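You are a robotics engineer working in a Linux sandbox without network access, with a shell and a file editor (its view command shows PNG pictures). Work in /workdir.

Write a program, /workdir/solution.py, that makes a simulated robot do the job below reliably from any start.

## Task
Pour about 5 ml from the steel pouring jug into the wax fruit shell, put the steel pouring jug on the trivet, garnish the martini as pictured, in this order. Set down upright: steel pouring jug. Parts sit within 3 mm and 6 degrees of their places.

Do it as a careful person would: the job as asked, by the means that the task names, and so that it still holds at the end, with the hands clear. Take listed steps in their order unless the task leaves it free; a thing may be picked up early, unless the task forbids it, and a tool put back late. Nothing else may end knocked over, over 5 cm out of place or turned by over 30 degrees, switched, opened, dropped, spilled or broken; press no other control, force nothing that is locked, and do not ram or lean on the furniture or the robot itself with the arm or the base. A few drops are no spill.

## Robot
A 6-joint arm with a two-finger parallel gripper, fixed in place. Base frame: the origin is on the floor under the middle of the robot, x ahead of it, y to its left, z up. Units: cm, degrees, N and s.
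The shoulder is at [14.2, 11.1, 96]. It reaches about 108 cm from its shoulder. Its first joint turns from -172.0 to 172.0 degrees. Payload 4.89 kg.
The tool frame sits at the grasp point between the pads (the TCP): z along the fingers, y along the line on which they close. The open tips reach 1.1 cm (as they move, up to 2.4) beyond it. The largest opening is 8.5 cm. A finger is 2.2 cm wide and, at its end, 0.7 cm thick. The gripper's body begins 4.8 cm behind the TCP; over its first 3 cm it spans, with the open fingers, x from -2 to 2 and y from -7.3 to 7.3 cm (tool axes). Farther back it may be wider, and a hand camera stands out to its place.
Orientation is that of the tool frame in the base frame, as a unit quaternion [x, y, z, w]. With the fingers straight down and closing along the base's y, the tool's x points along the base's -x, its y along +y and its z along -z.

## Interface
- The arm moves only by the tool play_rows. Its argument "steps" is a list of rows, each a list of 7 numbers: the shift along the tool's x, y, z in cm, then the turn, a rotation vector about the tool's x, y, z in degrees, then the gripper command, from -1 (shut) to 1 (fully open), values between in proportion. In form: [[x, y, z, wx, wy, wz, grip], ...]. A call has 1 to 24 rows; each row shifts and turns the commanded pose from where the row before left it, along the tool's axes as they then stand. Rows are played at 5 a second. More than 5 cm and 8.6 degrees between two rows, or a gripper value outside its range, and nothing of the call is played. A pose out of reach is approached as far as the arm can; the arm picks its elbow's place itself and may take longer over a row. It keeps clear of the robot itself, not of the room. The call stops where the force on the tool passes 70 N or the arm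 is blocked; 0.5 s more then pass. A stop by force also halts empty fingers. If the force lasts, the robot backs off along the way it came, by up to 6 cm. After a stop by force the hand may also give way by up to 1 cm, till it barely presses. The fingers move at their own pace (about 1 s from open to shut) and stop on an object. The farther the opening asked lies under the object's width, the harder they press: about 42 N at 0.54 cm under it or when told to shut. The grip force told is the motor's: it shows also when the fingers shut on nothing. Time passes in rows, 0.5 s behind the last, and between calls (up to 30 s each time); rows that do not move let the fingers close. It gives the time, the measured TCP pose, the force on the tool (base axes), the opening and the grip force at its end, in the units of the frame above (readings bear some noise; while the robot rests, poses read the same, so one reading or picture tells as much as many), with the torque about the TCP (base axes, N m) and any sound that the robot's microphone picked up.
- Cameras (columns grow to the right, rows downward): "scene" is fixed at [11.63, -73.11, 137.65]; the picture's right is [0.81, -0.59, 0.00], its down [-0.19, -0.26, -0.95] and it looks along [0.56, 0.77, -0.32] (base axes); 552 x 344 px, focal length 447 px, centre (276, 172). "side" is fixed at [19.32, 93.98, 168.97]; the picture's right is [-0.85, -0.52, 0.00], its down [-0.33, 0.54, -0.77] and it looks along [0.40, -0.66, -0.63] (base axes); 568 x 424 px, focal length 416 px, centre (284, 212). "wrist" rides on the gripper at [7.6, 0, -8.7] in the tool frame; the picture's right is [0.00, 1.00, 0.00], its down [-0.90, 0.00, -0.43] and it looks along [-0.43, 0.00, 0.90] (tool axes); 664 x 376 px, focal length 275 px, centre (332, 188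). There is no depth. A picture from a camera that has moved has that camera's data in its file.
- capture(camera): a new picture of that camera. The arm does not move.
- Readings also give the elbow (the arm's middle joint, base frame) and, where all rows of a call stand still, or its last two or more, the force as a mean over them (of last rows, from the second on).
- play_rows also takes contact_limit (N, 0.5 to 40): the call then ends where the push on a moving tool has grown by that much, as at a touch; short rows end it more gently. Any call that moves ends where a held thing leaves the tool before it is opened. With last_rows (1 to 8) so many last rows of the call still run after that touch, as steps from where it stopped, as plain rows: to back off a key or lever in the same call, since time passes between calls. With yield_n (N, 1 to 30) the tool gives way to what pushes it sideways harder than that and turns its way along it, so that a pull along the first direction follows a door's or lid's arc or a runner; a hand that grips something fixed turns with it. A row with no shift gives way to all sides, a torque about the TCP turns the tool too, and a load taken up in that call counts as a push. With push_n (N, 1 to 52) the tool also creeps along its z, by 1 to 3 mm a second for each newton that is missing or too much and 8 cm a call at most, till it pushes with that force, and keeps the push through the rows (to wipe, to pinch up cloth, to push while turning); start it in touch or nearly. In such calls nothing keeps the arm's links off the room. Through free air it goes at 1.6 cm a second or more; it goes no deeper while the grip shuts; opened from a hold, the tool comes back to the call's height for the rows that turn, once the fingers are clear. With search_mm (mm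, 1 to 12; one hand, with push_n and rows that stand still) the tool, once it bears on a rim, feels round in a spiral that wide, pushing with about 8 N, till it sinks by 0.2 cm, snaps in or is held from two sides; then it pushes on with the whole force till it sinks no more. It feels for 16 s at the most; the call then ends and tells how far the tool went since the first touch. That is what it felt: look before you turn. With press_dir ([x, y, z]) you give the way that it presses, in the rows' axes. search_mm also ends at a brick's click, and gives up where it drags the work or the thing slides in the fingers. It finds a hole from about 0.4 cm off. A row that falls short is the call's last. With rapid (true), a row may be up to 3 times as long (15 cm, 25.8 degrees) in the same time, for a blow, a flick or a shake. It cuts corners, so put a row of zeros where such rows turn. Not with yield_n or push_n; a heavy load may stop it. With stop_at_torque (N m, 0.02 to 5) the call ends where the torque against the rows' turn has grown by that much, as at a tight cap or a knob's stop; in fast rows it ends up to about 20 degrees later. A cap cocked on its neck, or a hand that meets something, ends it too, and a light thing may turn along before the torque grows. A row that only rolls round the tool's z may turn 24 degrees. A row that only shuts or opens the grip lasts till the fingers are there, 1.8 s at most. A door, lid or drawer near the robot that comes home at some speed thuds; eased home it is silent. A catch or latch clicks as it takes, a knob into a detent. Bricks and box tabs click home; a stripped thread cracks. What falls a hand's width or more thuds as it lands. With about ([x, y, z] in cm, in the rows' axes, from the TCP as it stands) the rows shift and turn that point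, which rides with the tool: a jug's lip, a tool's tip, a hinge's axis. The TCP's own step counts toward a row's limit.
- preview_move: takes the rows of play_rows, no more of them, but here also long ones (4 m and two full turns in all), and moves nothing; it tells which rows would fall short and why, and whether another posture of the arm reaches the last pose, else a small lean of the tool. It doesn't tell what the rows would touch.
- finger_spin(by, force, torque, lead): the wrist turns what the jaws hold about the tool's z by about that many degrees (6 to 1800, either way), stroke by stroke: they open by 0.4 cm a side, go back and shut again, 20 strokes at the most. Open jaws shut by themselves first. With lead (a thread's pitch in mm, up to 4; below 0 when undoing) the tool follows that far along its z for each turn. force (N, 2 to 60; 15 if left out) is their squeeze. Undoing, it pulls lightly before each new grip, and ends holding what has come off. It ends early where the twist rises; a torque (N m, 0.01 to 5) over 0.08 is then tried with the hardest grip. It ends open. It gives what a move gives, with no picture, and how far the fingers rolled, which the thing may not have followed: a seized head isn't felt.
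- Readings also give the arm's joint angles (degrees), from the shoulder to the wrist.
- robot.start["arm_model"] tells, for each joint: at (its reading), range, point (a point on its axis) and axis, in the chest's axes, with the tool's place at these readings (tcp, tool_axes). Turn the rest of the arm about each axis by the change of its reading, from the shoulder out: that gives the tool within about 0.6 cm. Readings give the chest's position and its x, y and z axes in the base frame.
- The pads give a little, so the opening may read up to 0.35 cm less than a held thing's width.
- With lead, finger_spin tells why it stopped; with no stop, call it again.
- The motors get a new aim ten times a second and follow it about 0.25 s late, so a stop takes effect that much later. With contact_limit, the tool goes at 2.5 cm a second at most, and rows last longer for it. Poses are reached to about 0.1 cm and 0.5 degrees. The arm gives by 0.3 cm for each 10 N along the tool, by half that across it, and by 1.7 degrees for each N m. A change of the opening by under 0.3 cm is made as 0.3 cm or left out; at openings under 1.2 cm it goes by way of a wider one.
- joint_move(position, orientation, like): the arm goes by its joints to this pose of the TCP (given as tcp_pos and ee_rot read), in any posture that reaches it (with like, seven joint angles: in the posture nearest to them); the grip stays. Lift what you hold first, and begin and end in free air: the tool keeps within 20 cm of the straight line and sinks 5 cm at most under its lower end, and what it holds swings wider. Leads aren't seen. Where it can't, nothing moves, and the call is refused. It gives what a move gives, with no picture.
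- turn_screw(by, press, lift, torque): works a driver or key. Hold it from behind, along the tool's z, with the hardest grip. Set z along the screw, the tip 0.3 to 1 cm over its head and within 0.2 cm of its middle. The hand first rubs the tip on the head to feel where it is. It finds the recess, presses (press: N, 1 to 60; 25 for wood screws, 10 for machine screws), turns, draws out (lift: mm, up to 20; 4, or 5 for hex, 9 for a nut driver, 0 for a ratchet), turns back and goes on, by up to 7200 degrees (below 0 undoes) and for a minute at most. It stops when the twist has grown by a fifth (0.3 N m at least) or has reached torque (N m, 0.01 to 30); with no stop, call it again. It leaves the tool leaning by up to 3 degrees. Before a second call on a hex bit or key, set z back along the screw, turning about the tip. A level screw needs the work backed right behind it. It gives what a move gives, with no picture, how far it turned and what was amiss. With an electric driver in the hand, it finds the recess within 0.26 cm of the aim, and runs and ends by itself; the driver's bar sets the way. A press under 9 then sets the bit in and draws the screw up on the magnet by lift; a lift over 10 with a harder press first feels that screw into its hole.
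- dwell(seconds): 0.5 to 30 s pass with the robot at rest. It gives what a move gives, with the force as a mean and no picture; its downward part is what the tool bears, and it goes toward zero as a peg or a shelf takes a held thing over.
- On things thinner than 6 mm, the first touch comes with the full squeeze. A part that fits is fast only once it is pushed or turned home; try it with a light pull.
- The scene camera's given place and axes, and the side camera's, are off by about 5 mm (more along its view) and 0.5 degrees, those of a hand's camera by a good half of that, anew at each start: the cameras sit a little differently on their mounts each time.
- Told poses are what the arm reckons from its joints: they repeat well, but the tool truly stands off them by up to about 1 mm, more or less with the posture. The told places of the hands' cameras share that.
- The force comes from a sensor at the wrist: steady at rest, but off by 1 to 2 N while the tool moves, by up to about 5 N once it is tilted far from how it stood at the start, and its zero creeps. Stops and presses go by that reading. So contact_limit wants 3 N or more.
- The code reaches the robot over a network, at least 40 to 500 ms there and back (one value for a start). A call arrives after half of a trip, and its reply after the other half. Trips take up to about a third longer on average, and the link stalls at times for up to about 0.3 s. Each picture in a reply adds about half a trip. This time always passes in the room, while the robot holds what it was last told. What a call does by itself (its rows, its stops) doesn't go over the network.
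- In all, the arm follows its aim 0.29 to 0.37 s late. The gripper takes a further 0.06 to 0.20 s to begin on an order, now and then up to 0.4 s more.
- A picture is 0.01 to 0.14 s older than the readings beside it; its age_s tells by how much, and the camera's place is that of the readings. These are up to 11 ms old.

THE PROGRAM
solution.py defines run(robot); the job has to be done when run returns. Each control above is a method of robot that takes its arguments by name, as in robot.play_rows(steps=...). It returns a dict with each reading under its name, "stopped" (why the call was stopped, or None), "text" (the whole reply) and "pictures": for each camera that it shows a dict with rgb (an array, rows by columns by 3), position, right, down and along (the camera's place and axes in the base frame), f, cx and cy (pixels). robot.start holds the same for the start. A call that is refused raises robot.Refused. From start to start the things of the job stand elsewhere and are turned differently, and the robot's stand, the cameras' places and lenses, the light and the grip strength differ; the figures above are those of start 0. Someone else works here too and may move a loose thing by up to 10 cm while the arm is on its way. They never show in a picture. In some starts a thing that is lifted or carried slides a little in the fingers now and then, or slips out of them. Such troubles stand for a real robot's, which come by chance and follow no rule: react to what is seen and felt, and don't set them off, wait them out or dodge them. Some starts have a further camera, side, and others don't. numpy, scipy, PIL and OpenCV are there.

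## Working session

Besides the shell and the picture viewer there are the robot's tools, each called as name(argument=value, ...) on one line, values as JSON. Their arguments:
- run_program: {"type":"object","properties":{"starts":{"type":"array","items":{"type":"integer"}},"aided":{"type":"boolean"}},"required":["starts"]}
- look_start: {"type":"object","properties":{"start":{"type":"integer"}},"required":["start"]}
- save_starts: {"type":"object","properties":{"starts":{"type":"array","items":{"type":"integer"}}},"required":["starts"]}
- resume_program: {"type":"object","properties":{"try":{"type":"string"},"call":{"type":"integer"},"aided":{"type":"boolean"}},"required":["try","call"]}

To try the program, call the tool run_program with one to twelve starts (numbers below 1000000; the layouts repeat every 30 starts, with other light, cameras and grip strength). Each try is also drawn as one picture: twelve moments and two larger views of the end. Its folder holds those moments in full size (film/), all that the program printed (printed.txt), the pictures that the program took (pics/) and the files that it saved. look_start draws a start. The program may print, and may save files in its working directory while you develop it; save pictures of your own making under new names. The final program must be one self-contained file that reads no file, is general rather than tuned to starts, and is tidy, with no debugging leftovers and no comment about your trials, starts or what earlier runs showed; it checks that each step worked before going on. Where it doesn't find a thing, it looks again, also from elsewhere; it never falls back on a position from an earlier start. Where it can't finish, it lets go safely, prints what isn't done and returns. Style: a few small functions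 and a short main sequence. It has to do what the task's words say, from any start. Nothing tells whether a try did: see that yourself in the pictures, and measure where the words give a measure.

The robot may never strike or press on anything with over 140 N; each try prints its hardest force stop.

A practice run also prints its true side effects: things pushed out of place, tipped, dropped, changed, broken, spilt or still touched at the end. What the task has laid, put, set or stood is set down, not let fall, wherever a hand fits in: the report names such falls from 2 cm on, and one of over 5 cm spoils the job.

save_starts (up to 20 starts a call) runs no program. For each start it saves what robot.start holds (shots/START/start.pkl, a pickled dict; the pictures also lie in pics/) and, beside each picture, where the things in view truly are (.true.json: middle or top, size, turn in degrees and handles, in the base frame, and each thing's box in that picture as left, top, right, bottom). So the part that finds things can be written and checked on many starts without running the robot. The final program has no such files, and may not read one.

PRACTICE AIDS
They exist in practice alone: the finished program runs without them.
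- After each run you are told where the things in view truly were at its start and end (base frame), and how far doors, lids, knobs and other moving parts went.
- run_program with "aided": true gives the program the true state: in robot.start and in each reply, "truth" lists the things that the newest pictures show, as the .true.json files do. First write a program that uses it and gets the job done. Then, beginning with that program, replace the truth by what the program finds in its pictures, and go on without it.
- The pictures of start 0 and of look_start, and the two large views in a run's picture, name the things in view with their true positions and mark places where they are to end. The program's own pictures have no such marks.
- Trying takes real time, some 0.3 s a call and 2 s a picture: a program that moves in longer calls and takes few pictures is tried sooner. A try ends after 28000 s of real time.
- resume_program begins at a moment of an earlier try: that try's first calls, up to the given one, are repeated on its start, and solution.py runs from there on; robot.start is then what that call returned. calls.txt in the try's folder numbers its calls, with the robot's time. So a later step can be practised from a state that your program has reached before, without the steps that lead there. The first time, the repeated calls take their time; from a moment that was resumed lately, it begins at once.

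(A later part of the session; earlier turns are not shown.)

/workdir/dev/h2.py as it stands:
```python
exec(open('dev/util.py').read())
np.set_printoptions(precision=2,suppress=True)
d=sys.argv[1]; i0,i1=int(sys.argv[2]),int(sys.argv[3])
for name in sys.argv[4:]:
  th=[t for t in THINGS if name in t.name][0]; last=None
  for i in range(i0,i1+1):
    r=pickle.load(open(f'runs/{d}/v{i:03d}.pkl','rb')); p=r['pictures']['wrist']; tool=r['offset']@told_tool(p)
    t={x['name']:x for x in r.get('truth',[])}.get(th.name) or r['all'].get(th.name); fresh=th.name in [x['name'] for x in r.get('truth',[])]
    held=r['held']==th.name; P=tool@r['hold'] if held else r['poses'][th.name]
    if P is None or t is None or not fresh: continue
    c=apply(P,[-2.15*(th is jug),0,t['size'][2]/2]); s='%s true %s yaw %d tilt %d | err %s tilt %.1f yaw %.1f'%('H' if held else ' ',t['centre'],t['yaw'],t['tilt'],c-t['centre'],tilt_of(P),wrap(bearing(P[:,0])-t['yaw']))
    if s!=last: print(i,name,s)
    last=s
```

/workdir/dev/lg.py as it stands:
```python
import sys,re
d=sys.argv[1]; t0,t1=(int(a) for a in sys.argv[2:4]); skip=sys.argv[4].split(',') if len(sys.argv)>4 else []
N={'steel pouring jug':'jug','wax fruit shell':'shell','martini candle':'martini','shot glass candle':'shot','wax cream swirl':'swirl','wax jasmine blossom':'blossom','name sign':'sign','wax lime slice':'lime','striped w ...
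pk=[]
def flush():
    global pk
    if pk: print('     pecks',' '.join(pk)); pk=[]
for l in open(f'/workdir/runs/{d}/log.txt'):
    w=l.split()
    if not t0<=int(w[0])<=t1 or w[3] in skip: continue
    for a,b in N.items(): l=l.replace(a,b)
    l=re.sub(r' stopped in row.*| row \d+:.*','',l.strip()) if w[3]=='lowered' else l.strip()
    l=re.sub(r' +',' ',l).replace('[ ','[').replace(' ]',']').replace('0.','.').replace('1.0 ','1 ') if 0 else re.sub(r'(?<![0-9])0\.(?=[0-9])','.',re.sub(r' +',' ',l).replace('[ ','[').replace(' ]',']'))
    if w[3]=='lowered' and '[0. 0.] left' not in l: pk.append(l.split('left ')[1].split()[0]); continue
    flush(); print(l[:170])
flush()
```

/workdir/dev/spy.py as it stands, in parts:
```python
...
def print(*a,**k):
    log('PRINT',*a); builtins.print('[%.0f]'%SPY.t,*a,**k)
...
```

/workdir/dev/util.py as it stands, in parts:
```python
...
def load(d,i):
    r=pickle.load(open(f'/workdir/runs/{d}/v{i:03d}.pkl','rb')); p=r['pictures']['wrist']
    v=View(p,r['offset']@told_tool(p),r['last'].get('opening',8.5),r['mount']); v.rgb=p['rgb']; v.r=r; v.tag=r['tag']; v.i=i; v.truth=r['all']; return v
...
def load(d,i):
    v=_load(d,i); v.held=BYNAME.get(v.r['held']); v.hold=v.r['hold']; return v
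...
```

View /workdir/runs/017_start0/film.png

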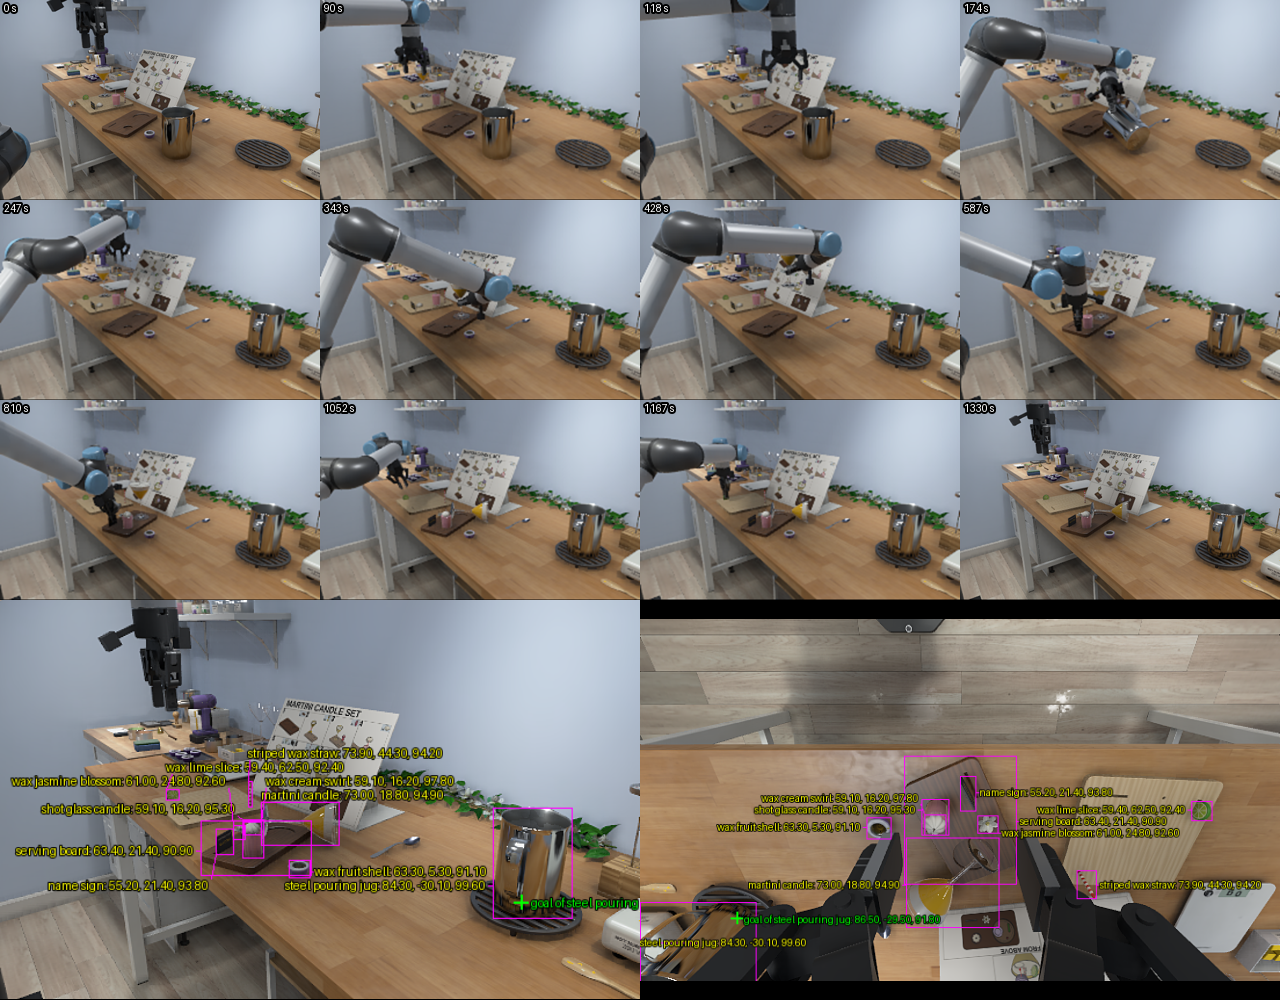

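```bash
cd /workdir && cat dev/b1.py dev/b2.py dev/b3.py; python dev/lg.py 017_start0 0 900 nod | head -120
```

```text
exec(open('dev/util.py').read())
def board_views(d):
    A=loadall(d); t0=A[-1].truth; first=None; out=[]
    for v in A:
        t=v.truth.get(board.name)
        if t is None: continue
        first=first or t
        if t['centre']!=first['centre'] or t['yaw']!=first['yaw']: break
        T=truepose(v,board); q=apply(inv(v.camera),apply(T,[0,0,1.8]))
        uv=v.project(apply(T,ring(6,1.8)))
        if 5<q[2]<40 and sample(v.free,uv).mean()>.5 and v.r['poses'][martini.name] is not None or (v.held is martini and 5<q[2]<30 and sample(v.free,uv).mean()>.2):
            restore(v); board.pose=T; out.append(list(unhidden([v],board))[0])
    return out,truepose(out[0],board)
if __name__=='__main__':
  for d in sys.argv[1:]:
    V,T0=board_views(d); M0=V[-1].mount; print(d,len(V),[v.i for v in V],'pads',step_of(M0@inv(MOUNT)))
    s,T=refine(board.looks,T0,V,[.3,.3,.3,0,0,2]); print('  fixed',round(s,2),step_of(inv(T0)@T))
    s,T=refine(board.looks,T,V,[.3,.3,.3,0,0,2],(4,3,3,2,2,2),[.3,.3,.3,.5,.5,.5]); print('  mount',round(s,2),step_of(inv(T0)@T),step_of(V[0].mount@inv(MOUNT)),'at pads',apply(V[0].mount@inv(M0),[1,0,0])-[1,0,0])
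    report(board.looks,T,V)
exec(open('dev/b1.py').read().split("if __name__")[0])
np.set_printoptions(precision=2,suppress=True)
def sets(d):
    """(pick views, pose after refit, hover views) for each carry"""
    A=loadall(d); out=[]; G=[(k,list(g)) for k,g in itertools.groupby(A,lambda v:v.tag)]
    for j,(k,g) in enumerate(G):
        if k.endswith('insert/views_on_arrival') and G[j-2][0].endswith('pick/views_on_arrival'):
            out.append((G[j-2][1],G[j-1][1][0],g))
    return out
if __name__=='__main__':
    D={}
    for d in sys.argv[1:]:
        V,T0=board_views(d); s,T=refine(board.looks,T0,V,[.3,.3,.3,0,0,2]); L=[board.looks[0]]+board.looks[2:]
        s,T=refine(L,T,V,[.3,.3,.3,0,0,2],(4,3,3,2,2,2),[.3,.3,.3,.5,.5,.5]); print(d,step_of(inv(T0)@T),step_of(V[0].mount@inv(MOUNT)))
        S=sets(d)
        for p,l,h in S:
            for v in p+h+[l]: v.shades={}
        D[d]=dict(mount=V[0].mount,board=T,T0=T0,sets=[([v.i for v in p],l.i,[v.i for v in h]) for p,l,h in S])
    pickle.dump(D,open('dev/cal.pkl','wb'))
exec(open('dev/util.py').read())
np.set_printoptions(precision=2,suppress=True)
import collections
D=pickle.load(open('dev/cal.pkl','rb'))
def hover(base,V,T,looks,slack,xyz=(X,Y,Z)):
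    base.pose=T; V=list(unhidden(V,base)); g=scan(looks,T,V,lattice(.46,.15,xyz),2)[1]; return refine(looks,g,V,slack)
R=collections.defaultdict(list)
for d,c in D.items():
    for p,l,h in c['sets']:
        H=[load(d,i) for i in h]; v=H[-1]; th=v.held; seat=[s for s in GARNISH if s.thing is th][0]; base=seat.base
        if base is not board: continue
        t=v.truth[board.name]
        if t['tilt'] or np.abs(np.array(t['centre'][:2])-c['T0'][:2,3]).max()>.01 or th.name not in [x['name'] for x in v.r['truth']]: continue
        restore(v); true=c['board'].copy(); true[2,3]=90; M=v.mount
        fw=unit((v.camera[:3,2])*[1,1,0]); F=np.array([fw,np.cross(Z,fw),Z])
        arm=apply(v.tool@v.hold,[0,0,v.truth[th.name]['size'][2]/2])-v.truth[th.name]['centre']
        row=[]
        NR=[board.looks[0]]+board.looks[3:]
        for cal,looks,slack in ((0,board.looks,[.2,.2,.2,0,0,2]),(0,NR,[.2,.2,.2,1,1,2]),(1,board.looks,[.2,.2,.2,0,0,2]),(1,NR,[.2,.2,.2,0,0,0]),(1,NR,[.2,.2,.2,1,1,2]),(1,NR,[.2,.2,0,0,0,0])):
            for w in H: w.remount(c['mount'] if cal else M)
            s,T=hover(base,H,c['board'],looks,slack,(X,Y,Z) if slack[2] else (X,Y))
            row.append(F@((T@seat.mouth)[:3,3]-(c['board']@seat.mouth)[:3,3]))
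        R[th.name].append(row); print(d[4:],h[-1],th.name[-8:],len(h),*[str((100*r).round().astype(int)) for r in row],'hold',(100*F@arm).round())
4 v2 c4 sweep trivet [1. 86.45 -29.59 91.48] [1. 86.5 -29.6 91.43]
13 v6 c12 sweep leaflet [.72 82.98 36.33 91.33] [.71 83.13 36.35 91.11]
13 v6 c12 sweep jug [.59 64.25 -10.31 105.6] [.59 76.62 80.12 104.86]
13 v6 c12 sweep garnish board [.83 65.83 53.14 91.12] [.43 69.63 52.95 91.15]
13 v6 c12 sweep board [.73 63.49 20.26 91.85] [.38 87.24 -31.53 91.51]
13 v6 c12 sweep shell [.86 63.24 5.23 91.99] [.36 87.65 -22.46 92.99]
52 v10 c20 sweep martini [.64 70.69 62.5 105.32] [.25 82.16 73.65 104.01]
52 v10 c20 sweep shot [.62 68.38 43.15 95.91] [.61 68.4 43.18 95.85]
52 v10 c20 sweep lime [.96 59.24 62.41 92.27] [.23 51.2 59.65 90.62]
52 v10 c20 sweep straw [.72 73.9 44.18 95.25] [.32 48.84 47.27 89.92]
52 v10 c20 sweep sign [.9 57.09 46.92 92.66] [.79 63.05 40.42 91.56]
52 v10 c20 sweep swirl [.85 60.79 47.2 92.47] [.42 55.84 64. 91.43]
52 v10 c20 sweep blossom [.69 50.59 60.38 91.33] [.35 50.3 59.95 91.89]
87 v13 c26 inspect martini .60 [-.07 -.06 .05] .00
95 v16 c32 inspect board .72 [.15 .1 -.05] .00
101 v19 c38 inspect jug .69 [.07 .03 0.] .00
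107 v22 c44 inspect trivet .73 [-.15 .02 .24] .00
115 v25 c50 inspect shell .94 [.17 .03 .09] .00
122 v28 c56 inspect jug .64 [.08 -0. -.44] .00
131 v31 c63 refit jug .54 [-.08 .01 .13 0. 0. .75] 3
136 v31 c65 gripped jug [-.06 .01 -.03 -.24 .28 .2] .73 41.40 [-2.5 -.2 .7]
137 v31 c66 lifted .73 41.90 [-1.9 -.8 -4.6]
138 v33 c68 hold .80 [.22 -.27 -.16 -1.18 .87 2.69]
153 v34 c74 hold .72 [-.02 -.01 -.01 -.49 .03 -.2]
221 v55 c116 hold .76 [-.07 -0. -.08 1.05 2.49 -1.15]
233 v55 c120 jug down .81
242 v58 c128 inspect jug .66 [.11 .08 .01] .00
250 v61 c134 inspect martini .63 [-.01 .21 -.01] .00
250 v61 c134 plan martini 1.10 [-.2 .76 -6.42 56.09 -43.04 93.34] [.76 0.]
263 v63 c140 refit martini .53 [0. -.24 .27 0. -0. -.18] 2
268 v63 c142 gripped martini [-.02 .07 -.02 .07 .09 .1] .77 41.50 [-.6 -.1 3.5]
269 v63 c143 lifted .77 41.60 [0. .1 .7]
287 v67 c153 refit board .69 [-.11 .26 -.07 -0. -0. -1.63] 3
290 v67 c155 lowered martini [0. 0.] left .50 [0. -.04] [1.3 .8 -1.1] [.08 .01 .2]
     pecks .49 .53 .51 .52 .54 .52 .54 .53 .53 .51 .50 .52 .52 .53 .54 .51 .51 .52
361 v67 c210 PRINT the martini does not go in
397 v70 c225 inspect martini .71 [-.2 .16 -.16] .00
397 v70 c225 plan martini 1.16 [-.2 .76 -6.42 56.09 -43.04 93.34] [.76 0.]
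410 v72 c231 refit martini .47 [-.02 -.06 .13 -0. -0. -.22] 2
415 v72 c233 gripped martini [-.04 -0. -.01 -.03 .06 .01] .77 41.70 [.2 .7 3.9]
416 v72 c234 lifted .77 41.80 [.5 .6 .6]
434 v76 c244 refit board .67 [-.14 -.22 -.11 -0. -0. -.35] 3
437 v76 c246 lowered martini [0. 0.] left .61 [-0. -.02] [1.2 2.1 -1.6] [0. .11 .28]
     pecks .63 .58 .16
460 v80 c264 inspect martini .68 [.09 -.01 -.17] .00
460 v80 c264 refit board .68 [.12 -.1 -.01 -0. -0. 2.26] 3
460 v80 c264 seated martini [-.1 .3 0.] .00 -2.60
460 v80 c264 plan martini .22 [-0. .79 -6.42 48.25 -48.25 80.31] [.76 0.]
469 v83 c271 refit martini .51 [-.01 .08 .13 0. 0. -.09] 3
473 v83 c273 gripped martini [.02 -.06 -.02 -.11 .12 .06] .77 42.10 [-1.4 -.1 -1.7]
474 v83 c274 lifted .77 41.60 [1. .9 -4.8]
480 v87 c281 refit board .67 [-.05 .33 .12 -0. -0. -1.74] 3
484 v87 c283 lowered martini [0. 0.] left .38 [-.02 .08] [1. 1.5 -2.1] [.15 .07 .21]
     pecks .45 .38 -.02
508 v91 c301 inspect martini .65 [.06 .13 -.14] .00
508 v91 c301 refit board .62 [-.05 -.29 -.1 -0. 0. 1.01] 3
508 v91 c301 seated martini [-.01 .11 -.07] .00 -1.46
514 v94 c307 inspect shot .41 [-.05 .02 .09] .16
514 v94 c307 plan shot .26 [-0. -0. -5.7 -0. -0. -150.] [4.2 165.]
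522 v97 c314 refit shot .44 [.07 .01 -.04 .04 -0. 0.] 3
526 v97 c316 gripped shot [.04 .03 -.01 0. -.15 -.09] 4.25 40.30 [-.5 .1 .9]
527 v97 c317 lifted 4.25 40.70 [-.4 -.2 -.9]
536 v101 c326 refit board .65 [-.04 -.16 .17 0. 0. .83] 3
540 v101 c328 lowered shot [0. 0.] left .44 [.02 -.07] [-.2 -1.3 -.1] [.03 .02 .02]
     pecks .53 .59 .57 .48 -.13
571 v105 c352 inspect shot .35 [-.1 .04 .04] .08
577 v108 c358 sweep shot [.44 59.41 15.53 95.73] [.44 59.41 15.52 95.77]
585 v111 c364 inspect shot .34 [-.09 -.1 -.05] .05
590 v114 c370 inspect shot .31 [-.09 -.1 -.04] .14
595 v117 c376 sweep shot [.46 59.35 15.54 95.77] [.46 59.35 15.52 95.83]
603 v120 c382 inspect shot .36 [-.01 -.15 -.04] .15
608 v123 c388 inspect shot .37 [-.04 -.1 -.12] .09
608 v123 c388 refit board .71 [.07 .11 .04 -0. 0. -.06] 3
608 v123 c388 seated shot [.12 -.05 -.12] .09 7.24
613 v126 c394 inspect swirl .78 [.02 .11 .05] .00
613 v126 c394 plan swirl .35 [-0. -0. -2.55 -0. -0. -150.] [3.3 285.]
622 v129 c401 refit swirl .78 [-.03 .05 0. 0. 0. -.25] 3
625 v129 c403 gripped swirl [.06 .03 -.03 -.21 .25 -.11] 3.17 27.60 [-.6 .5 .3]
627 v129 c404 lifted 3.17 27.50 [-.4 .1 .5]
633 v132 c409 refit shot .51 [-.02 -.08 .19 .01 -.01 -0.] 2
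643 v132 c412 lowered swirl [0. 0.] left -.16 [-.04 -0.] [0. -.4 1.5] [.08 0. .01]
651 v136 c421 inspect swirl .91 [.01 -.01 -.03] .00
651 v136 c421 refit shot .33 [.05 -.06 -.18 .07 .03 0.] 3
651 v136 c421 seated swirl [-.08 .06 -.02] .00 .39
659 v139 c427 inspect blossom .55 [.06 .11 .24] 65.18
659 v139 c427 plan blossom 1.47 [.72 .19 -4.73 3.93 -29.83 14.65] [3.5 120.]
670 v142 c434 refit blossom .81 [.04 -.06 .05 -.2 -.35 -.59] 3
674 v142 c436 gripped blossom [-.01 -.03 .02 -.05 -.19 .33] 3.48 25.40 [1.3 1. 2.3]
676 v142 c437 lifted 3.48 24.70 [1.1 .7 1.9]
695 v146 c448 refit board .59 [.18 -.05 -.11 0. -0. -.59] 3
699 v146 c450 lowered blossom [0. 0.] left 1.02 [.09 .03] [.2 0. 1.4] [.15 .01 .04]
     pecks .04
713 v150 c462 inspect blossom .51 [-.04 -.06 -.04] .23
713 v150 c462 refit board .61 [.02 -.13 .04 -0. -0. .71] 3
713 v150 c462 seated blossom [-.15 .17 -.04] .23 -.64
720 v153 c468 inspect sign .83 [-.09 .18 .04] 1.40
720 v153 c468 plan sign 1.72 [.84 0. -4.26 46.59 0. -173.87] [.3 180.]
726 v156 c475 refit sign .92 [-.01 .09 .25 -.34 .05 .12] 3
729 v156 c477 gripped sign [.02 .03 .02 .07 -.28 -.17] .29 36.60 [1.9 1.1 -.4]
731 v156 c478 lifted .29 36.30 [.7 .5 -.8]
737 v158 c483 refit board .49 [.02 .17 .31 0. 0. -.68] 1
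741 v158 c485 lowered sign [0. 0.] left .78 [-.07 -.03] [1.4 .7 2.] [-.14 .35 -.03]
     pecks .12
755 v162 c497 inspect sign .73 [-.02 .11 -.92] .10
755 v162 c497 refit board .64 [-.14 -.06 -.18 -0. 0. .51] 3
755 v162 c497 seated sign [-.11 -.01 -.62] .10 -.13
755 v162 c497 plan sign 2.06 [.44 0. -4.42 23.49 0. -178.46] [.3 180.]
760 v164 c502 refit sign .61 [.1 -.1 .06 -.15 0. .03] 2
764 v164 c504 gripped sign [-0. -.02 0. .14 .03 .19] .29 37.00 [.6 .2 2.]
765 v164 c505 lifted .29 36.20 [.3 .3 1.2]
767 v166 c508 refit board .64 [-.02 .07 -.12 -0. 0. -1.] 1
772 v166 c510 lowered sign [0. 0.] left .46 [.07 -.06] [1.3 .2 1.6] [-.06 .12 .04]
     pecks .49 .54 .56 .53 .54 .44 .56 .55 .56 .56 .55 .55 .56 .55 .58 .56 .56 .55
872 v166 c565 PRINT the sign does not go in
888 v169 c576 inspect sign .54 [.3 .04 -.92] .69
888 v169 c576 refit board .65 [-.1 -.07 .11 -0. 0. .87] 3
888 v169 c576 seated sign [-.34 .17 -.57] .69 5.36
888 v169 c576 PRINT no way to get hold of the sign
896 v172 c582 inspect sign .47 [-.05 -.14 .5] 1.19
896 v172 c582 refit board .49 [.25 .06 -.18 -0. -0. .24] 3
```

```bash
cd /workdir && for d in runs/016* runs/017* runs/015*; do echo $d $(stat -c %y $d/v001.pkl | cut -c12-19) $(stat -c %y $(ls $d/v*.pkl | tail -1) | cut -c12-19) $(stat -c %y $d/film.png | cut -c12-19) $(stat -c %y $d/solution.py | cut -c12-19) $(ls $d/v*.pkl | wc -l) $(tail -1 $d/calls.txt | cut -c1-60); done; df -h /workdir | tail -1; du -sh runs; cat runs/017_start0/printed.txt | head -30
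```

```text
runs/016_start10 12:13:31 12:15:00 00:00:00 12:13:19 19 40 47.8 s play_rows
runs/016_start12 12:13:25 12:15:03 00:00:00 12:13:19 19 39 50.5 s play_rows
runs/016_start17 12:12:32 12:14:10 00:00:00 12:12:25 19 39 52.7 s play_rows
runs/016_start20 12:11:51 12:13:13 00:00:00 12:11:46 19 39 50.7 s play_rows
runs/016_start23 12:13:20 12:14:53 00:00:00 12:13:10 19 39 45.9 s play_rows
runs/016_start25 12:11:51 12:13:04 00:00:00 12:11:46 19 39 49.1 s play_rows
runs/016_start26 12:12:28 12:14:15 00:00:00 12:12:21 19 39 59.5 s play_rows
runs/016_start3 12:11:56 12:13:19 00:00:00 12:11:46 19 40 50.9 s play_rows
runs/016_start4 12:11:52 12:12:57 00:00:00 12:11:45 19 39 42.6 s play_rows
runs/016_start5 12:13:34 12:15:02 00:00:00 12:13:17 19 40 49.6 s play_rows
runs/016_start7 12:12:32 12:13:55 00:00:00 12:12:22 19 39 44.9 s play_rows
runs/016_start9 12:12:32 12:13:59 00:00:00 12:12:23 19 39 48.9 s play_rows
runs/017_start0 13:14:30 14:02:21 00:00:00 13:14:24 260 869 1330.1 s play_rows
runs/017_start12 13:14:29 14:16:54 00:00:00 13:14:24 351 1233 2035.9 s play_rows
runs/017_start4 13:14:31 14:04:25 00:00:00 13:14:24 280 984 1429.5 s play_rows
runs/017_start5 13:14:31 14:17:33 00:00:00 13:14:25 311 1091 1823.2 s play_rows
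runs/015_start0 11:47:29 12:00:31 00:00:00 11:47:26 35 108 228.0 s capture
runs/015_start14 11:47:29 12:00:03 00:00:00 11:47:26 35 107 234.9 s capture
runs/015_start19 11:47:29 12:02:14 00:00:00 11:47:26 38 113 238.3 s capture
runs/015_start28 11:47:29 12:00:51 00:00:00 11:47:25 39 116 250.4 s capture
runs/015_start5 11:48:13 12:02:30 00:00:00 11:48:10 43 124 273.9 s capture
/dev/vda        252G  4.4G   77G   6% /
2.8G	runs
[361] the martini candle does not go in
[872] the name sign does not go in
[888] no way to get hold of the name sign
[910] the serving board is not where it was
[944] the martini candle is not where it was
[988] the martini candle is not where it was
[1030] the martini candle is not where it was
[1072] the martini candle is not where it was
[1112] the martini candle is not where it was
[1152] the martini candle is not where it was
[1203] the martini candle is not where it was
[1255] the martini candle is not where it was
[1306] the martini candle is not where it was
```

```bash
cd /workdir && python dev/h2.py 017_start0 153 172 sign "serving" ; grep -n "sign" runs/017_start0/log.txt | sed -n 8,16p | cut -c1-200; for d in 4 5 12; do python dev/lg.py 017_start$d 0 3000 nod,sweep,refit,hold,plan,gripped,inspect | grep -A1 -E "lowered|seated|PRINT|STOP" | grep -v "^--" | grep -v lifted| cut -c1-110 | head -60; echo; done
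```

```text
153 sign   true [57.0, 47.1, 92.4] yaw -93 tilt 0 | err [ 0.09 -0.18 -0.24] tilt 0.1 yaw -179.7
154 sign   true [57.0, 47.1, 92.4] yaw -93 tilt 0 | err [ 0.05 -0.01 -0.19] tilt 1.4 yaw -179.5
157 sign H true [56.9, 47.1, 95.9] yaw -92 tilt 1 | err [-0.01  0.03  0.05] tilt 1.0 yaw 179.7
158 sign H true [54.9, 21.6, 96.1] yaw -157 tilt 0 | err [-0.02 -0.03  0.12] tilt 0.0 yaw 179.5
159 sign H true [55.2, 21.5, 93.1] yaw -158 tilt 0 | err [-0.02 -0.01  0.11] tilt 0.0 yaw -179.8
160 sign   true [55.2, 21.5, 92.8] yaw -158 tilt 0 | err [-0.02 -0.06  0.39] tilt 0.3 yaw -179.7
163 sign   true [55.2, 21.5, 92.8] yaw -158 tilt 0 | err [-0.03  0.04 -0.52] tilt 0.1 yaw -179.4
165 sign H true [55.2, 21.5, 96.3] yaw -158 tilt 0 | err [ 0.06  0.04 -0.48] tilt 0.0 yaw -179.6
166 sign H true [55.0, 21.5, 96.9] yaw -157 tilt 0 | err [ 0.05  0.05 -0.44] tilt 0.0 yaw 179.9
167 sign   true [55.4, 21.6, 93.2] yaw -157 tilt 10 | err [-0.13 -0.11  0.04] tilt 0.2 yaw 179.9
170 sign   true [55.4, 21.6, 93.2] yaw -157 tilt 10 | err [ 0.18 -0.1  -0.88] tilt 0.7 yaw -175.1
153 serving   true [63.7, 20.5, 90.9] yaw -157 tilt 0 | err [-0.15  0.1  -0.03] tilt 0.0 yaw -0.1
159 serving   true [63.7, 20.5, 90.9] yaw -157 tilt 0 | err [-0.1  -0.06  0.27] tilt 0.0 yaw -0.8
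163 serving   true [63.7, 20.5, 90.9] yaw -157 tilt 0 | err [0.   0.05 0.1 ] tilt 0.0 yaw -0.3
167 serving   true [63.7, 20.5, 90.9] yaw -157 tilt 0 | err [ 0.05 -0.01 -0.02] tilt 0.0 yaw -1.3
170 serving   true [63.7, 20.5, 90.9] yaw -157 tilt 0 | err [0.12 0.09 0.09] tilt 0.0 yaw -0.4
147: 755 v162 c497 inspect name sign 0.73 [-0.02  0.11 -0.92] 0.10
149: 755 v162 c497 seated name sign [-0.11 -0.01 -0.62] 0.10 -0.13
150: 755 v162 c497 plan name sign 2.06 [   0.44    0.     -4.42   23.49    0.   -178.46] [  0.3 180. ]
151: 760 v164 c502 refit name sign 0.61 [ 0.1  -0.1   0.06 -0.15  0.    0.03] 2
152: 764 v164 c504 gripped name sign [-0.   -0.02  0.    0.14  0.03  0.19] 0.29 37.00 [0.6 0.2 2. ]
155: 772 v166 c510 lowered name sign [0. 0.] left 0.46 [ 0.07 -0.06] [1.3 0.2 1.6] [-0.06  0.12  0.04] stopped in row 17: the force on the tool changed by as much as was asked; the commanded pose now 
156: 777 v166 c513 lowered name sign [0.17 0.  ] left 0.49 [0.2  0.02] [0.1 0.2 1.3] [-0.05  0.09 -0.01] stopped in row 14: the force on the tool changed by as much as was asked; the commanded pose no
157: 782 v166 c516 lowered name sign [0.09 0.15] left 0.54 [0.08 0.24] [0.7 0.3 1.5] [-0.05  0.16  0.  ] stopped in row 14: the force on the tool changed by as much as was asked; the commanded pose no
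158: 788 v166 c519 lowered name sign [-0.08  0.15] left 0.56 [-0.01  0.12] [1.  0.3 1.7] [-0.04  0.13  0.01] stopped in row 15: the force on the tool changed by as much as was asked; the commanded pos
288 v66 c153 lowered shot [0. 0.] left .03 [-.01 -0.] [.6 -4.1 -.4] [.49 .1 -.31]
342 v75 c183 lowered martini [0. 0.] left .54 [-.01 .02] [.2 3.8 -.7] [-.35 -.01 -.46]
     pecks .60 .74 .92 .59 .61 .52 .75 .90 .90 .94 .96 .56 .56 .84 .77 .77 .70 .70
403 v75 c238 PRINT the martini does not go in
469 v84 c272 lowered martini [0. 0.] left .08 [-.03 .07] [0. 3.9 -1.4] [-.47 -.18 -.49]
482 v91 c288 PRINT the martini is not where it was
483 v91 c289 STOP stopped in row 6: the force on the tool passed its limit at 70 N (the readings are from afte
483 v91 c289 PRINT the arm was stopped: stopped in row 6: the force on the tool passed its limit at 70 N (the 
516 v100 c314 lowered shot [0. 0.] left .82 [.08 -.02] [.5 -.1 .3] [.08 .03 -.01]
     pecks .82 .83 .81 .83 .81 .83 .81 .81 .81 .82 .83 .82 .82 .86 .84 .84 .85 .82
583 v100 c369 PRINT the shot does not go in
633 v109 c401 lowered shot [0. 0.] left .16 [-.05 -.04] [.1 -.1 .2] [-.02 -.04 -.01]
642 v113 c410 seated shot [-.07 .05 .08] .22 -2.05
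678 v122 c434 lowered swirl [0. 0.] left -.25 [-.02 .03] [-.3 -.1 .3] [.04 0. 0.]
687 v126 c443 seated swirl [.1 .11 -.26] .22 .74
729 v135 c470 lowered blossom [0. 0.] left 1.31 [.01 -.02] [.3 -1.7 -.4] [.25 .05 -.09]
     pecks 1.27 1.30 1.26 1.10 1.29 1.28 1.28 1.28 1.26 1.30 1.30 1.16 .08
794 v139 c518 seated blossom [-.06 .04 -0.] 4.32 3.91
831 v147 c541 lowered sign [0. 0.] left 1.02 [.07 0.] [0. -2.2 -.1] [.31 -.01 -.12]
     pecks 1.00 .99 .95 -.01
857 v151 c562 seated sign [-.05 .01 -.52] 1.14 .16
878 v157 c579 lowered sign [0. 0.] left -.30 [-.09 .02] [.9 -1. -.5] [.17 .12 -.01] None
885 v161 c588 seated sign [.08 .18 -.44] .26 1.24
908 v167 c605 lowered sign [0. 0.] left .12 [.07 .1] [.1 -1. -.1] [.16 .03 -.02]
910 v168 c608 PRINT the sign does not sit right
915 v171 c614 seated sign [-.23 .3 .57] 1.04 -.21
932 v175 c627 lowered sign [0. 0.] left -.03 [.01 .04] [.3 -2.4 -.7] [.33 .12 -.12]
940 v179 c636 seated sign [.1 .09 .66] 1.01 -.27
956 v183 c649 lowered sign [0. 0.] left .04 [.05 .07] [.3 -1.9 -.2] [.35 .12 -.13]
964 v187 c658 seated sign [.16 .14 .53] 2.28 -9.67
978 v190 c669 lowered sign [0. 0.] left .47 [.03 .06] [.7 -2. -.5] [.32 .19 -.12]
     pecks .45 1.38 1.46 1.31 .44 1.46 .46 1.33 1.43 1.43 1.43 1.46 1.44 .44 1.46 1.41 1.45 1.44
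1049 v190 c724 PRINT the sign does not go in
1067 v193 c735 seated sign [.01 .16 .66] 1.26 -3.55
1082 v196 c746 lowered sign [0. 0.] left .27 [.02 .03] [0. -1.6 .1] [.31 .11 -.09]
1090 v200 c755 seated sign [.28 .18 .38] .97 .39
1106 v204 c768 lowered sign [0. 0.] left .10 [.05 .04] [.2 -2.2 -.4] [.33 .06 -.13]
1127 v214 c789 seated sign [.52 .41 .45] 2.37 -9.24
1141 v220 c804 PRINT the board is not where it was
1177 v228 c828 PRINT the martini is not where it was
1222 v236 c854 PRINT the martini is not where it was
1266 v244 c880 PRINT the martini is not where it was
1311 v253 c908 PRINT the martini is not where it was
1350 v262 c934 PRINT the martini is not where it was
1390 v271 c960 PRINT the martini is not where it was
1414 v274 c971 PRINT no way to get hold of the shell
1419 v277 c977 PRINT no way to get hold of the shell
1425 v280 c983 PRINT no way to get hold of the shell

226 v58 c117 PRINT the jug was not found
329 v74 c149 PRINT no place to look from
706 v158 c338 lowered martini [0. 0.] left .77 [-.03 -.02] [.6 -.2 .7] [.03 .11 .06]
     pecks .78 .77 .78 .76 .76 .77 .78 .79 .80 .79 .78 .77 .77 .78 .80 .77 .79 .78
773 v158 c393 PRINT the martini does not go in
855 v172 c438 lowered martini [0. 0.] left 1.45 [-.02 -.01] [-.2 -1.6 -1.5] [-.05 .06 .06]
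     pecks 1.41 1.43 1.41 1.40 1.31 1.31 1.26 1.27 1.29 1.28 1.23 1.18 1.12 1.08 1.01 .96 .98 .98
918 v172 c493 PRINT the martini does not go in
1004 v186 c537 lowered martini [0. 0.] left .84 [.08 0.] [-1.2 1.8 3.2] [-.47 -.18 -.1]
     pecks .84 .85 .88 .92 .91 .91 .85 .93 .85 .84 .84 .97 1.02 .98 .93 .91 .89 .92
1067 v186 c592 PRINT the martini does not go in
1120 v196 c624 lowered shot [0. 0.] left -.02 [-.04 0.] [-.8 .6 .8] [-.14 -.12 -.01]
1128 v200 c633 seated shot [.01 -.02 -.03] .20 -1.05
1168 v210 c659 lowered swirl [0. 0.] left -.12 [.03 -0.] [-.7 .2 .7] [-.06 -.12 -.02]
1176 v214 c668 PRINT the shot is not where it was
1181 v217 c674 seated swirl [.1 .06 -.11] .22 .92
1227 v227 c701 lowered blossom [0. 0.] left .08 [.07 .08] [-.6 1.4 1.1] [-.19 -.2 -.05]
1235 v231 c710 seated blossom [-.09 -.03 .1] .77 -.04
1267 v240 c733 lowered sign [0. 0.] left 1.22 [.08 .03] [-1.3 2.3 1.7] [-.32 -.19 -.15]
     pecks 1.25 .32
1286 v244 c748 seated sign [-.03 -.05 -.54] .27 .91
1306 v249 c763 lowered sign [0. 0.] left .54 [-.1 .04] [-.6 1.4 2.2] [-.28 -.1 -.09]
     pecks .53 .50 .55 .59 .56 .54 .58 .57 .49 .55 .56 .59 .58 .57 .57 .54 .57 .54
1410 v249 c818 PRINT the sign does not go in
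1427 v252 c829 seated sign [-.04 -.02 -.54] .10 .65
1446 v257 c844 lowered sign [0. 0.] left .56 [-.03 -.01] [-.9 1.5 2.1] [-.3 -.12 -.11]
     pecks .56 .58 .58 .57 .58 .57 .59 .58 -.41
1507 v261 c880 seated sign [-.21 0. -.48] .62 -.20
1526 v266 c895 lowered sign [0. 0.] left .57 [-.01 -.02] [-1.1 1.4 2.6] [-.33 -.13 -.12]
     pecks .55 .43 .55 .55 .55 .58 .56 .54 -.36
1588 v270 c931 seated sign [-.24 .05 -.52] 1.43 -.14
1608 v275 c946 lowered sign [0. 0.] left .54 [.04 .01] [-.3 2. 2.6] [-.31 -.08 -.09]
     pecks .55 -.39
1624 v276 c955 PRINT the sign does not sit right
1630 v279 c961 seated sign [-.17 -.07 -.43] .44 -.45
1650 v284 c976 lowered sign [0. 0.] left .59 [-.06 -.07] [-.9 2. 2.4] [-.39 -.12 -.11]
     pecks .60 .51 .58 .60 .58 .59 .59 .59 .55 .56 .59 .59 .59 .59 .58 .59 .58 .58
1752 v284 c1031 PRINT the sign does not go in
1770 v287 c1042 PRINT no way to get hold of the straw
1775 v290 c1048 PRINT no way to get hold of the straw
1783 v293 c1054 PRINT no way to get hold of the straw
1789 v296 c1060 PRINT no way to get hold of the lime
1795 v299 c1066 PRINT no way to get hold of the lime
1801 v302 c1072 PRINT no way to get hold of the lime
1808 v305 c1078 PRINT no way to get hold of the shell
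1814 v308 c1084 PRINT no way to get hold of the shell
1819 v311 c1090 PRINT no way to get hold of the shell

456 v96 c215 lowered swirl [0. 0.] left .08 [.02 .03] [-.3 -.1 .8] [0. -.01 .01]
504 v107 c243 lowered martini [0. 0.] left .72 [-.05 -.05] [-3. -.4 -.6] [.01 -.25 -.05]
     pecks .72 .68 .70 .71 .70 .71 .68 .69 .73 .59 .69 .72 .69 .71 .70 .72 .71 .69
582 v107 c298 PRINT the martini does not go in
643 v117 c330 lowered martini [0. 0.] left .58 [-.08 -.05] [-2.3 -1. -.1] [.1 -.2 -.09]
     pecks .56 .57 .57 .57 .57 .57 .58 .57 .60 .51 .55 .61 .60 .59 .59 .60 .58 .60
723 v117 c385 PRINT the martini does not go in
782 v127 c417 lowered martini [0. 0.] left .45 [-.05 -.02] [-2. -.7 .2] [.03 -.22 .01]
     pecks .44 .45 .44 .46 .48 .45 .49 .48 .44 .39 .42 .47 .43 .45 .47 .45 .43 .44
868 v127 c472 PRINT the martini does not go in
911 v132 c492 PRINT no clear way for the arm
944 v137 c510 PRINT no clear way for the arm
977 v142 c528 PRINT no clear way for the arm
1033 v150 c556 lowered swirl [0. 0.] left .14 [.02 .03] [-.9 -.1 .3] [-.01 -.12 -.02]
1044 v154 c565 seated swirl [.14 .07 -.2] .24 .34
1082 v163 c590 lowered blossom [0. 0.] left 1.07 [.04 .12] [-1.2 1.1 1.] [-.05 -.19 .05]
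     pecks 1.18 .57 1.08 1.20 1.20 1.21 1.19 1.12 1.00 1.12 1.10 1.19 1.19 1.20 1.19 1.18 1.20 1.20
1173 v163 c645 PRINT the blossom does not go in
1231 v173 c679 lowered blossom [0. 0.] left 1.26 [-.01 .03] [-3.1 .8 1.3] [-.12 -.22 .05]
     pecks 1.27 1.17 .82 1.27 1.26 1.25 1.24 1.26 1.14 1.11 1.04 1.24 1.27 1.24 1.28 1.29 1.26 1.25
1316 v173 c734 PRINT the blossom does not go in
1372 v183 c766 lowered blossom [0. 0.] left 1.45 [.03 -.03] [-1.1 -.9 .2] [.11 -.19 .03]
     pecks 1.45 1.45 .26
1398 v187 c784 seated blossom [-.1 .02 .07] .35 -3.59
1439 v197 c809 lowered sign [0. 0.] left 1.03 [.06 -.02] [.4 -.1 1.] [-.01 .02 .02]
     pecks 1.04 1.01 .04
1465 v201 c827 seated sign [-.01 .08 -.41] .56 .72
1493 v208 c846 lowered sign [0. 0.] left -.32 [-.03 .04] [-.3 -.7 .8] [.13 -.08 .01]
1503 v212 c855 seated sign [-.03 .2 -.22] .14 .57
1546 v222 c882 lowered straw [0. 0.] left -.53 [-.04 .01] [-.6 -1.9 .2] [.22 -.09 .09] None
1556 v226 c891 seated straw [-.1 .05 -.75] .41 4.36
1585 v233 c910 lowered straw [0. 0.] left -.47 [.07 0.] [-.5 -1.7 .3] [.24 -.07 .08] None
1595 v237 c919 seated straw [-.01 -.06 -.77] .39 3.79
1623 v244 c938 lowered straw [0. 0.] left -.47 [-.01 -0.] [-.4 -1.9 -.3] [.25 -.04 .15] None
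1627 v245 c941 PRINT the straw does not sit right
1634 v248 c947 seated straw [-.07 0. -.77] .24 4.13
1662 v255 c966 lowered straw [0. 0.] left -.44 [.02 -.01] [-1. -1.6 -.2] [.24 -.15 .01] None
1671 v259 c975 seated straw [.01 -.01 -.76] .45 2.16
1699 v266 c994 lowered straw [0. 0.] left -.47 [-.02 -.01] [0. -1.7 .1] [.25 -.08 .1] None
1708 v270 c1003 seated straw [-.06 -.07 -.74] .85 2.56
1738 v277 c1022 lowered straw [0. 0.] left -.51 [.04 -.01] [.8 -1.4 -.1] [.2 .01 .18] None
1742 v278 c1025 PRINT the straw does not sit right
1747 v281 c1031 seated straw [-.05 -.05 -.76] .62 2.94
1774 v288 c1050 lowered straw [0. 0.] left -.49 [.04 .01] [-.7 -1.8 .5] [.21 -.11 .05] None
1783 v292 c1059 seated straw [-.04 -.03 -.78] .39 2.07
1811 v299 c1078 lowered straw [0. 0.] left -.46 [.03 .02] [-.2 -2.2 -.2] [.32 -.08 .08] None
1821 v303 c1087 seated straw [-.12 .07 -.75] .82 1.20
1849 v310 c1106 lowered straw [0. 0.] left -.48 [.02 .07] [-.3 -1.4 -.2] [.21 -.07 .08] None
1853 v311 c1109 PRINT the straw does not sit right
1892 v320 c1133 lowered lime [0. 0.] left .57 [.01 0.] [.1 -2. .1] [.27 .03 .06]
     pecks .69 .67 .55 -.01
1925 v324 c1154 seated lime [-.19 .35 .29] 1.70 2.36
1946 v329 c1169 lowered lime [0. 0.] left .69 [-.01 -.06] [.2 -1.9 .9] [.2 .05 .07]
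     pecks .79 .78 .44 .20
1977 v333 c1190 seated lime [-.13 .2 .21] .68 4.43
1999 v338 c1205 lowered lime [0. 0.] left .05 [-.03 -.05] [-.5 -1.2 -.1] [.3 .01 .08]
2002 v339 c1208 PRINT the lime does not sit right
2009 v342 c1214 seated lime [.14 .06 .03] 2.12 1.59
2019 v345 c1220 PRINT no way to get hold of the shell
2026 v348 c1226 PRINT no way to get hold of the shell
```

```bash
cd /workdir && cat > dev/d1.py <<'E'
import pickle,glob,sys,numpy as np
for d in sys.argv[1:]:
    last={}; held={}; out=[]
    for f in sorted(glob.glob(d+'/v*.pkl')):
        r=pickle.load(open(f,'rb'))
        if r.get('held'): held[r['held']]=1
        for t in r.get('truth',[]):
            c=t.get('centre') or t.get('top'); n=t['name']
            if c is None: continue
            if n in last and np.linalg.norm(np.subtract(c,last[n][0]))>.8 and n not in held: out.append('%s %s->%s (v%s-%s %s t%d tilt %s)'%(n,last[n][0],c,last[n][1],f[-7:-4],r['tag'][-30:],r.get('t',0),t.get('tilt')))
            last[n]=c,f[-7:-4]
    if out: print(d,*out[:5],sep='\n   ')
E
python dev/d1.py runs/016* runs/017*; python - <<'E'
import json,glob
t=json.load(open(sorted(glob.glob('/workdir/shots/0/**/*side*.true.json',recursive=True))[0]))
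for x in (t if isinstance(t,list) else t['things']): print({k:v for k,v in x.items() if k!='box'})
E
```

```text
runs/016_start10
   trivet [71.5, -24.5, 91.8]->[71.5, -24.5, 90.9] (v001-001 survey t5 tilt 0)
   trivet [71.5, -24.5, 90.9]->[71.5, -24.5, 91.8] (v001-002 survey t8 tilt None)
   trivet [71.5, -24.5, 91.8]->[71.5, -24.5, 90.9] (v002-002 survey t8 tilt 0)
   trivet [71.5, -24.5, 90.9]->[71.5, -24.5, 91.8] (v002-003 survey t10 tilt None)
runs/016_start12
   trivet [76.5, -19.5, 91.8]->[76.5, -19.5, 90.9] (v001-001 survey t2 tilt 0)
   trivet [76.5, -19.5, 90.9]->[76.5, -19.5, 91.8] (v001-002 survey t5 tilt None)
   trivet [76.5, -19.5, 91.8]->[76.5, -19.5, 90.9] (v002-002 survey t5 tilt 0)
   trivet [76.5, -19.5, 90.9]->[76.5, -19.5, 91.8] (v002-003 survey t8 tilt None)
runs/016_start17
   trivet [71.5, -24.5, 91.8]->[71.5, -24.5, 90.9] (v001-001 survey t3 tilt 0)
   trivet [71.5, -24.5, 90.9]->[71.5, -24.5, 91.8] (v001-002 survey t6 tilt None)
   trivet [71.5, -24.5, 91.8]->[71.5, -24.5, 90.9] (v002-002 survey t6 tilt 0)
   trivet [71.5, -24.5, 90.9]->[71.5, -24.5, 91.8] (v002-003 survey t9 tilt None)
runs/016_start23
   trivet [71.5, -24.5, 91.8]->[71.5, -24.5, 90.9] (v001-001 survey t2 tilt 0)
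   trivet [71.5, -24.5, 90.9]->[71.5, -24.5, 91.8] (v001-002 survey t5 tilt None)
   trivet [71.5, -24.5, 91.8]->[71.5, -24.5, 90.9] (v002-002 survey t5 tilt 0)
   trivet [71.5, -24.5, 90.9]->[71.5, -24.5, 91.8] (v002-003 survey t8 tilt None)
runs/016_start25
   trivet [76.5, -24.5, 91.8]->[76.5, -24.5, 90.9] (v001-001 survey t4 tilt 0)
   trivet [76.5, -24.5, 90.9]->[76.5, -24.5, 91.8] (v001-002 survey t6 tilt None)
runs/016_start26
   trivet [76.5, -29.5, 91.8]->[76.5, -29.5, 90.9] (v001-001 survey t2 tilt 0)
   trivet [76.5, -29.5, 90.9]->[76.5, -29.5, 91.8] (v001-002 survey t6 tilt None)
runs/016_start4
   trivet [66.5, -34.5, 91.8]->[66.5, -34.5, 90.9] (v001-001 survey t4 tilt 0)
   trivet [66.5, -34.5, 90.9]->[66.5, -34.5, 91.8] (v001-002 survey t6 tilt None)
   yellow wax cube [76.2, 87.4, 91.3]->[76.3, 90.4, 91.3] (v010-010 martini candle t22 tilt 0)
   yellow wax cube [76.3, 90.4, 91.3]->[76.2, 87.4, 91.3] (v010-017 wax jasmine blossom t37 tilt 0)
runs/016_start5
   trivet [71.5, -19.5, 91.8]->[71.5, -19.5, 90.9] (v001-001 survey t7 tilt 0)
   trivet [71.5, -19.5, 90.9]->[71.5, -19.5, 91.8] (v001-002 survey t9 tilt None)
   trivet [71.5, -19.5, 91.8]->[71.5, -19.5, 90.9] (v002-002 survey t9 tilt 0)
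   trivet [71.5, -19.5, 90.9]->[71.5, -19.5, 91.8] (v002-003 survey t12 tilt None)
runs/016_start9
   yellow wax cube [86.2, 82.4, 91.3]->[86.3, 85.4, 91.3] (v009-010 martini candle t27 tilt 0)
runs/017_start0
   trivet [86.5, -29.5, 91.8]->[86.5, -29.5, 90.9] (v018-018 survey/locate/inspect t99 tilt 0)
   trivet [86.5, -29.5, 90.9]->[86.5, -29.5, 91.8] (v018-019 survey/locate/inspect t101 tilt None)
   trivet [86.5, -29.5, 91.8]->[86.5, -29.5, 90.9] (v019-019 survey/locate/inspect t101 tilt 0)
   trivet [86.5, -29.5, 90.9]->[86.5, -29.5, 91.8] (v019-020 pour/locate/inspect t103 tilt None)
   trivet [86.5, -29.5, 91.8]->[86.5, -29.5, 90.9] (v020-020 pour/locate/inspect t103 tilt 0)
runs/017_start12
   trivet [76.5, -19.5, 91.8]->[76.5, -19.5, 90.9] (v002-002 survey t4 tilt 0)
   trivet [76.5, -19.5, 90.9]->[76.5, -19.5, 91.8] (v002-003 survey t7 tilt None)
   trivet [76.5, -19.5, 91.8]->[76.5, -19.5, 90.9] (v003-003 survey t7 tilt 0)
   trivet [76.5, -19.5, 90.9]->[76.5, -19.5, 91.8] (v003-004 survey t10 tilt None)
   trivet [76.5, -19.5, 91.8]->[76.5, -19.5, 90.9] (v045-045 survey/locate t242 tilt 0)
runs/017_start4
   trivet [66.5, -34.5, 91.8]->[66.5, -34.5, 90.9] (v001-001 survey t3 tilt 0)
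   trivet [66.5, -34.5, 90.9]->[66.5, -34.5, 91.8] (v001-002 survey t5 tilt None)
   trivet [66.5, -34.5, 91.8]->[66.5, -34.5, 90.9] (v002-002 survey t5 tilt 0)
   trivet [66.5, -34.5, 90.9]->[66.5, -34.5, 91.8] (v002-003 survey t7 tilt None)
   trivet [66.5, -34.5, 91.8]->[66.5, -34.5, 90.9] (v020-020 survey/locate/inspect t115 tilt 0)
runs/017_start5
   trivet [71.5, -19.5, 91.8]->[71.5, -19.5, 90.9] (v092-092 survey/locate/inspect t445 tilt 0)
   trivet [71.5, -19.5, 90.9]->[71.5, -19.5, 91.8] (v092-093 survey/locate/inspect t447 tilt None)
   trivet [71.5, -19.5, 91.8]->[71.5, -19.5, 90.9] (v093-093 survey/locate/inspect t447 tilt 0)
   trivet [71.5, -19.5, 90.9]->[71.5, -19.5, 91.8] (v093-094 pour/locate/inspect t450 tilt None)
   trivet [71.5, -19.5, 91.8]->[71.5, -19.5, 90.9] (v094-094 pour/locate/inspect t450 tilt 0)
{'name': 'steel pouring jug', 'centre': [66.4, -9.8, 97.8], 'size': [14.8, 10.4, 15.5], 'yaw': -167.0, 'tilt': 0, 'foot_top_z': [90.0, 105.5], 'handles': [[73.5, -8.2, 100.0]]}
{'name': 'wax fruit shell', 'centre': [63.3, 5.3, 91.1], 'size': [4.3, 4.3, 2.1], 'yaw': -75.0, 'tilt': 0, 'foot_top_z': [90.0, 92.1]}
{'name': 'trivet', 'top': [86.5, -29.5, 91.8], 'size': [12.2, 12.2], 'yaw': -90.0}
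{'name': 'serving board', 'centre': [63.7, 20.5, 90.9], 'size': [24.0, 14.0, 1.8], 'yaw': -157.0, 'tilt': 0, 'foot_top_z': [90.0, 91.8]}
{'name': 'martini candle', 'centre': [70.6, 62.6, 99.9], 'size': [9.7, 9.6, 17.1], 'yaw': 78.0, 'tilt': 0, 'foot_top_z': [91.4, 108.5]}
{'name': 'shot glass candle', 'centre': [68.3, 43.2, 95.6], 'size': [4.3, 4.3, 8.4], 'yaw': -48.0, 'tilt': 0, 'foot_top_z': [91.4, 99.8]}
{'name': 'wax cream swirl', 'centre': [60.7, 47.3, 92.4], 'size': [3.2, 3.2, 2.0], 'yaw': -26.0, 'tilt': 0, 'foot_top_z': [91.4, 93.4]}
{'name': 'name sign', 'centre': [57.0, 47.1, 92.4], 'size': [5.0, 0.3, 4.0], 'yaw': -93.0, 'tilt': 0, 'foot_top_z': [90.4, 94.4]}
{'name': 'wax jasmine blossom', 'centre': [51.4, 60.9, 91.0], 'size': [3.6, 3.6, 4.0], 'yaw': -121.0, 'tilt': 65, 'foot_top_z': [88.1, 93.8]}
{'name': 'wax lime slice', 'centre': [59.2, 62.5, 92.4], 'size': [0.6, 3.4, 3.4], 'yaw': -93.0, 'tilt': 0, 'foot_top_z': [90.7, 94.1]}
{'name': 'striped wax straw', 'centre': [73.9, 44.3, 94.2], 'size': [0.6, 0.6, 8.0], 'yaw': -93.0, 'tilt': 0, 'foot_top_z': [90.2, 98.2]}
```

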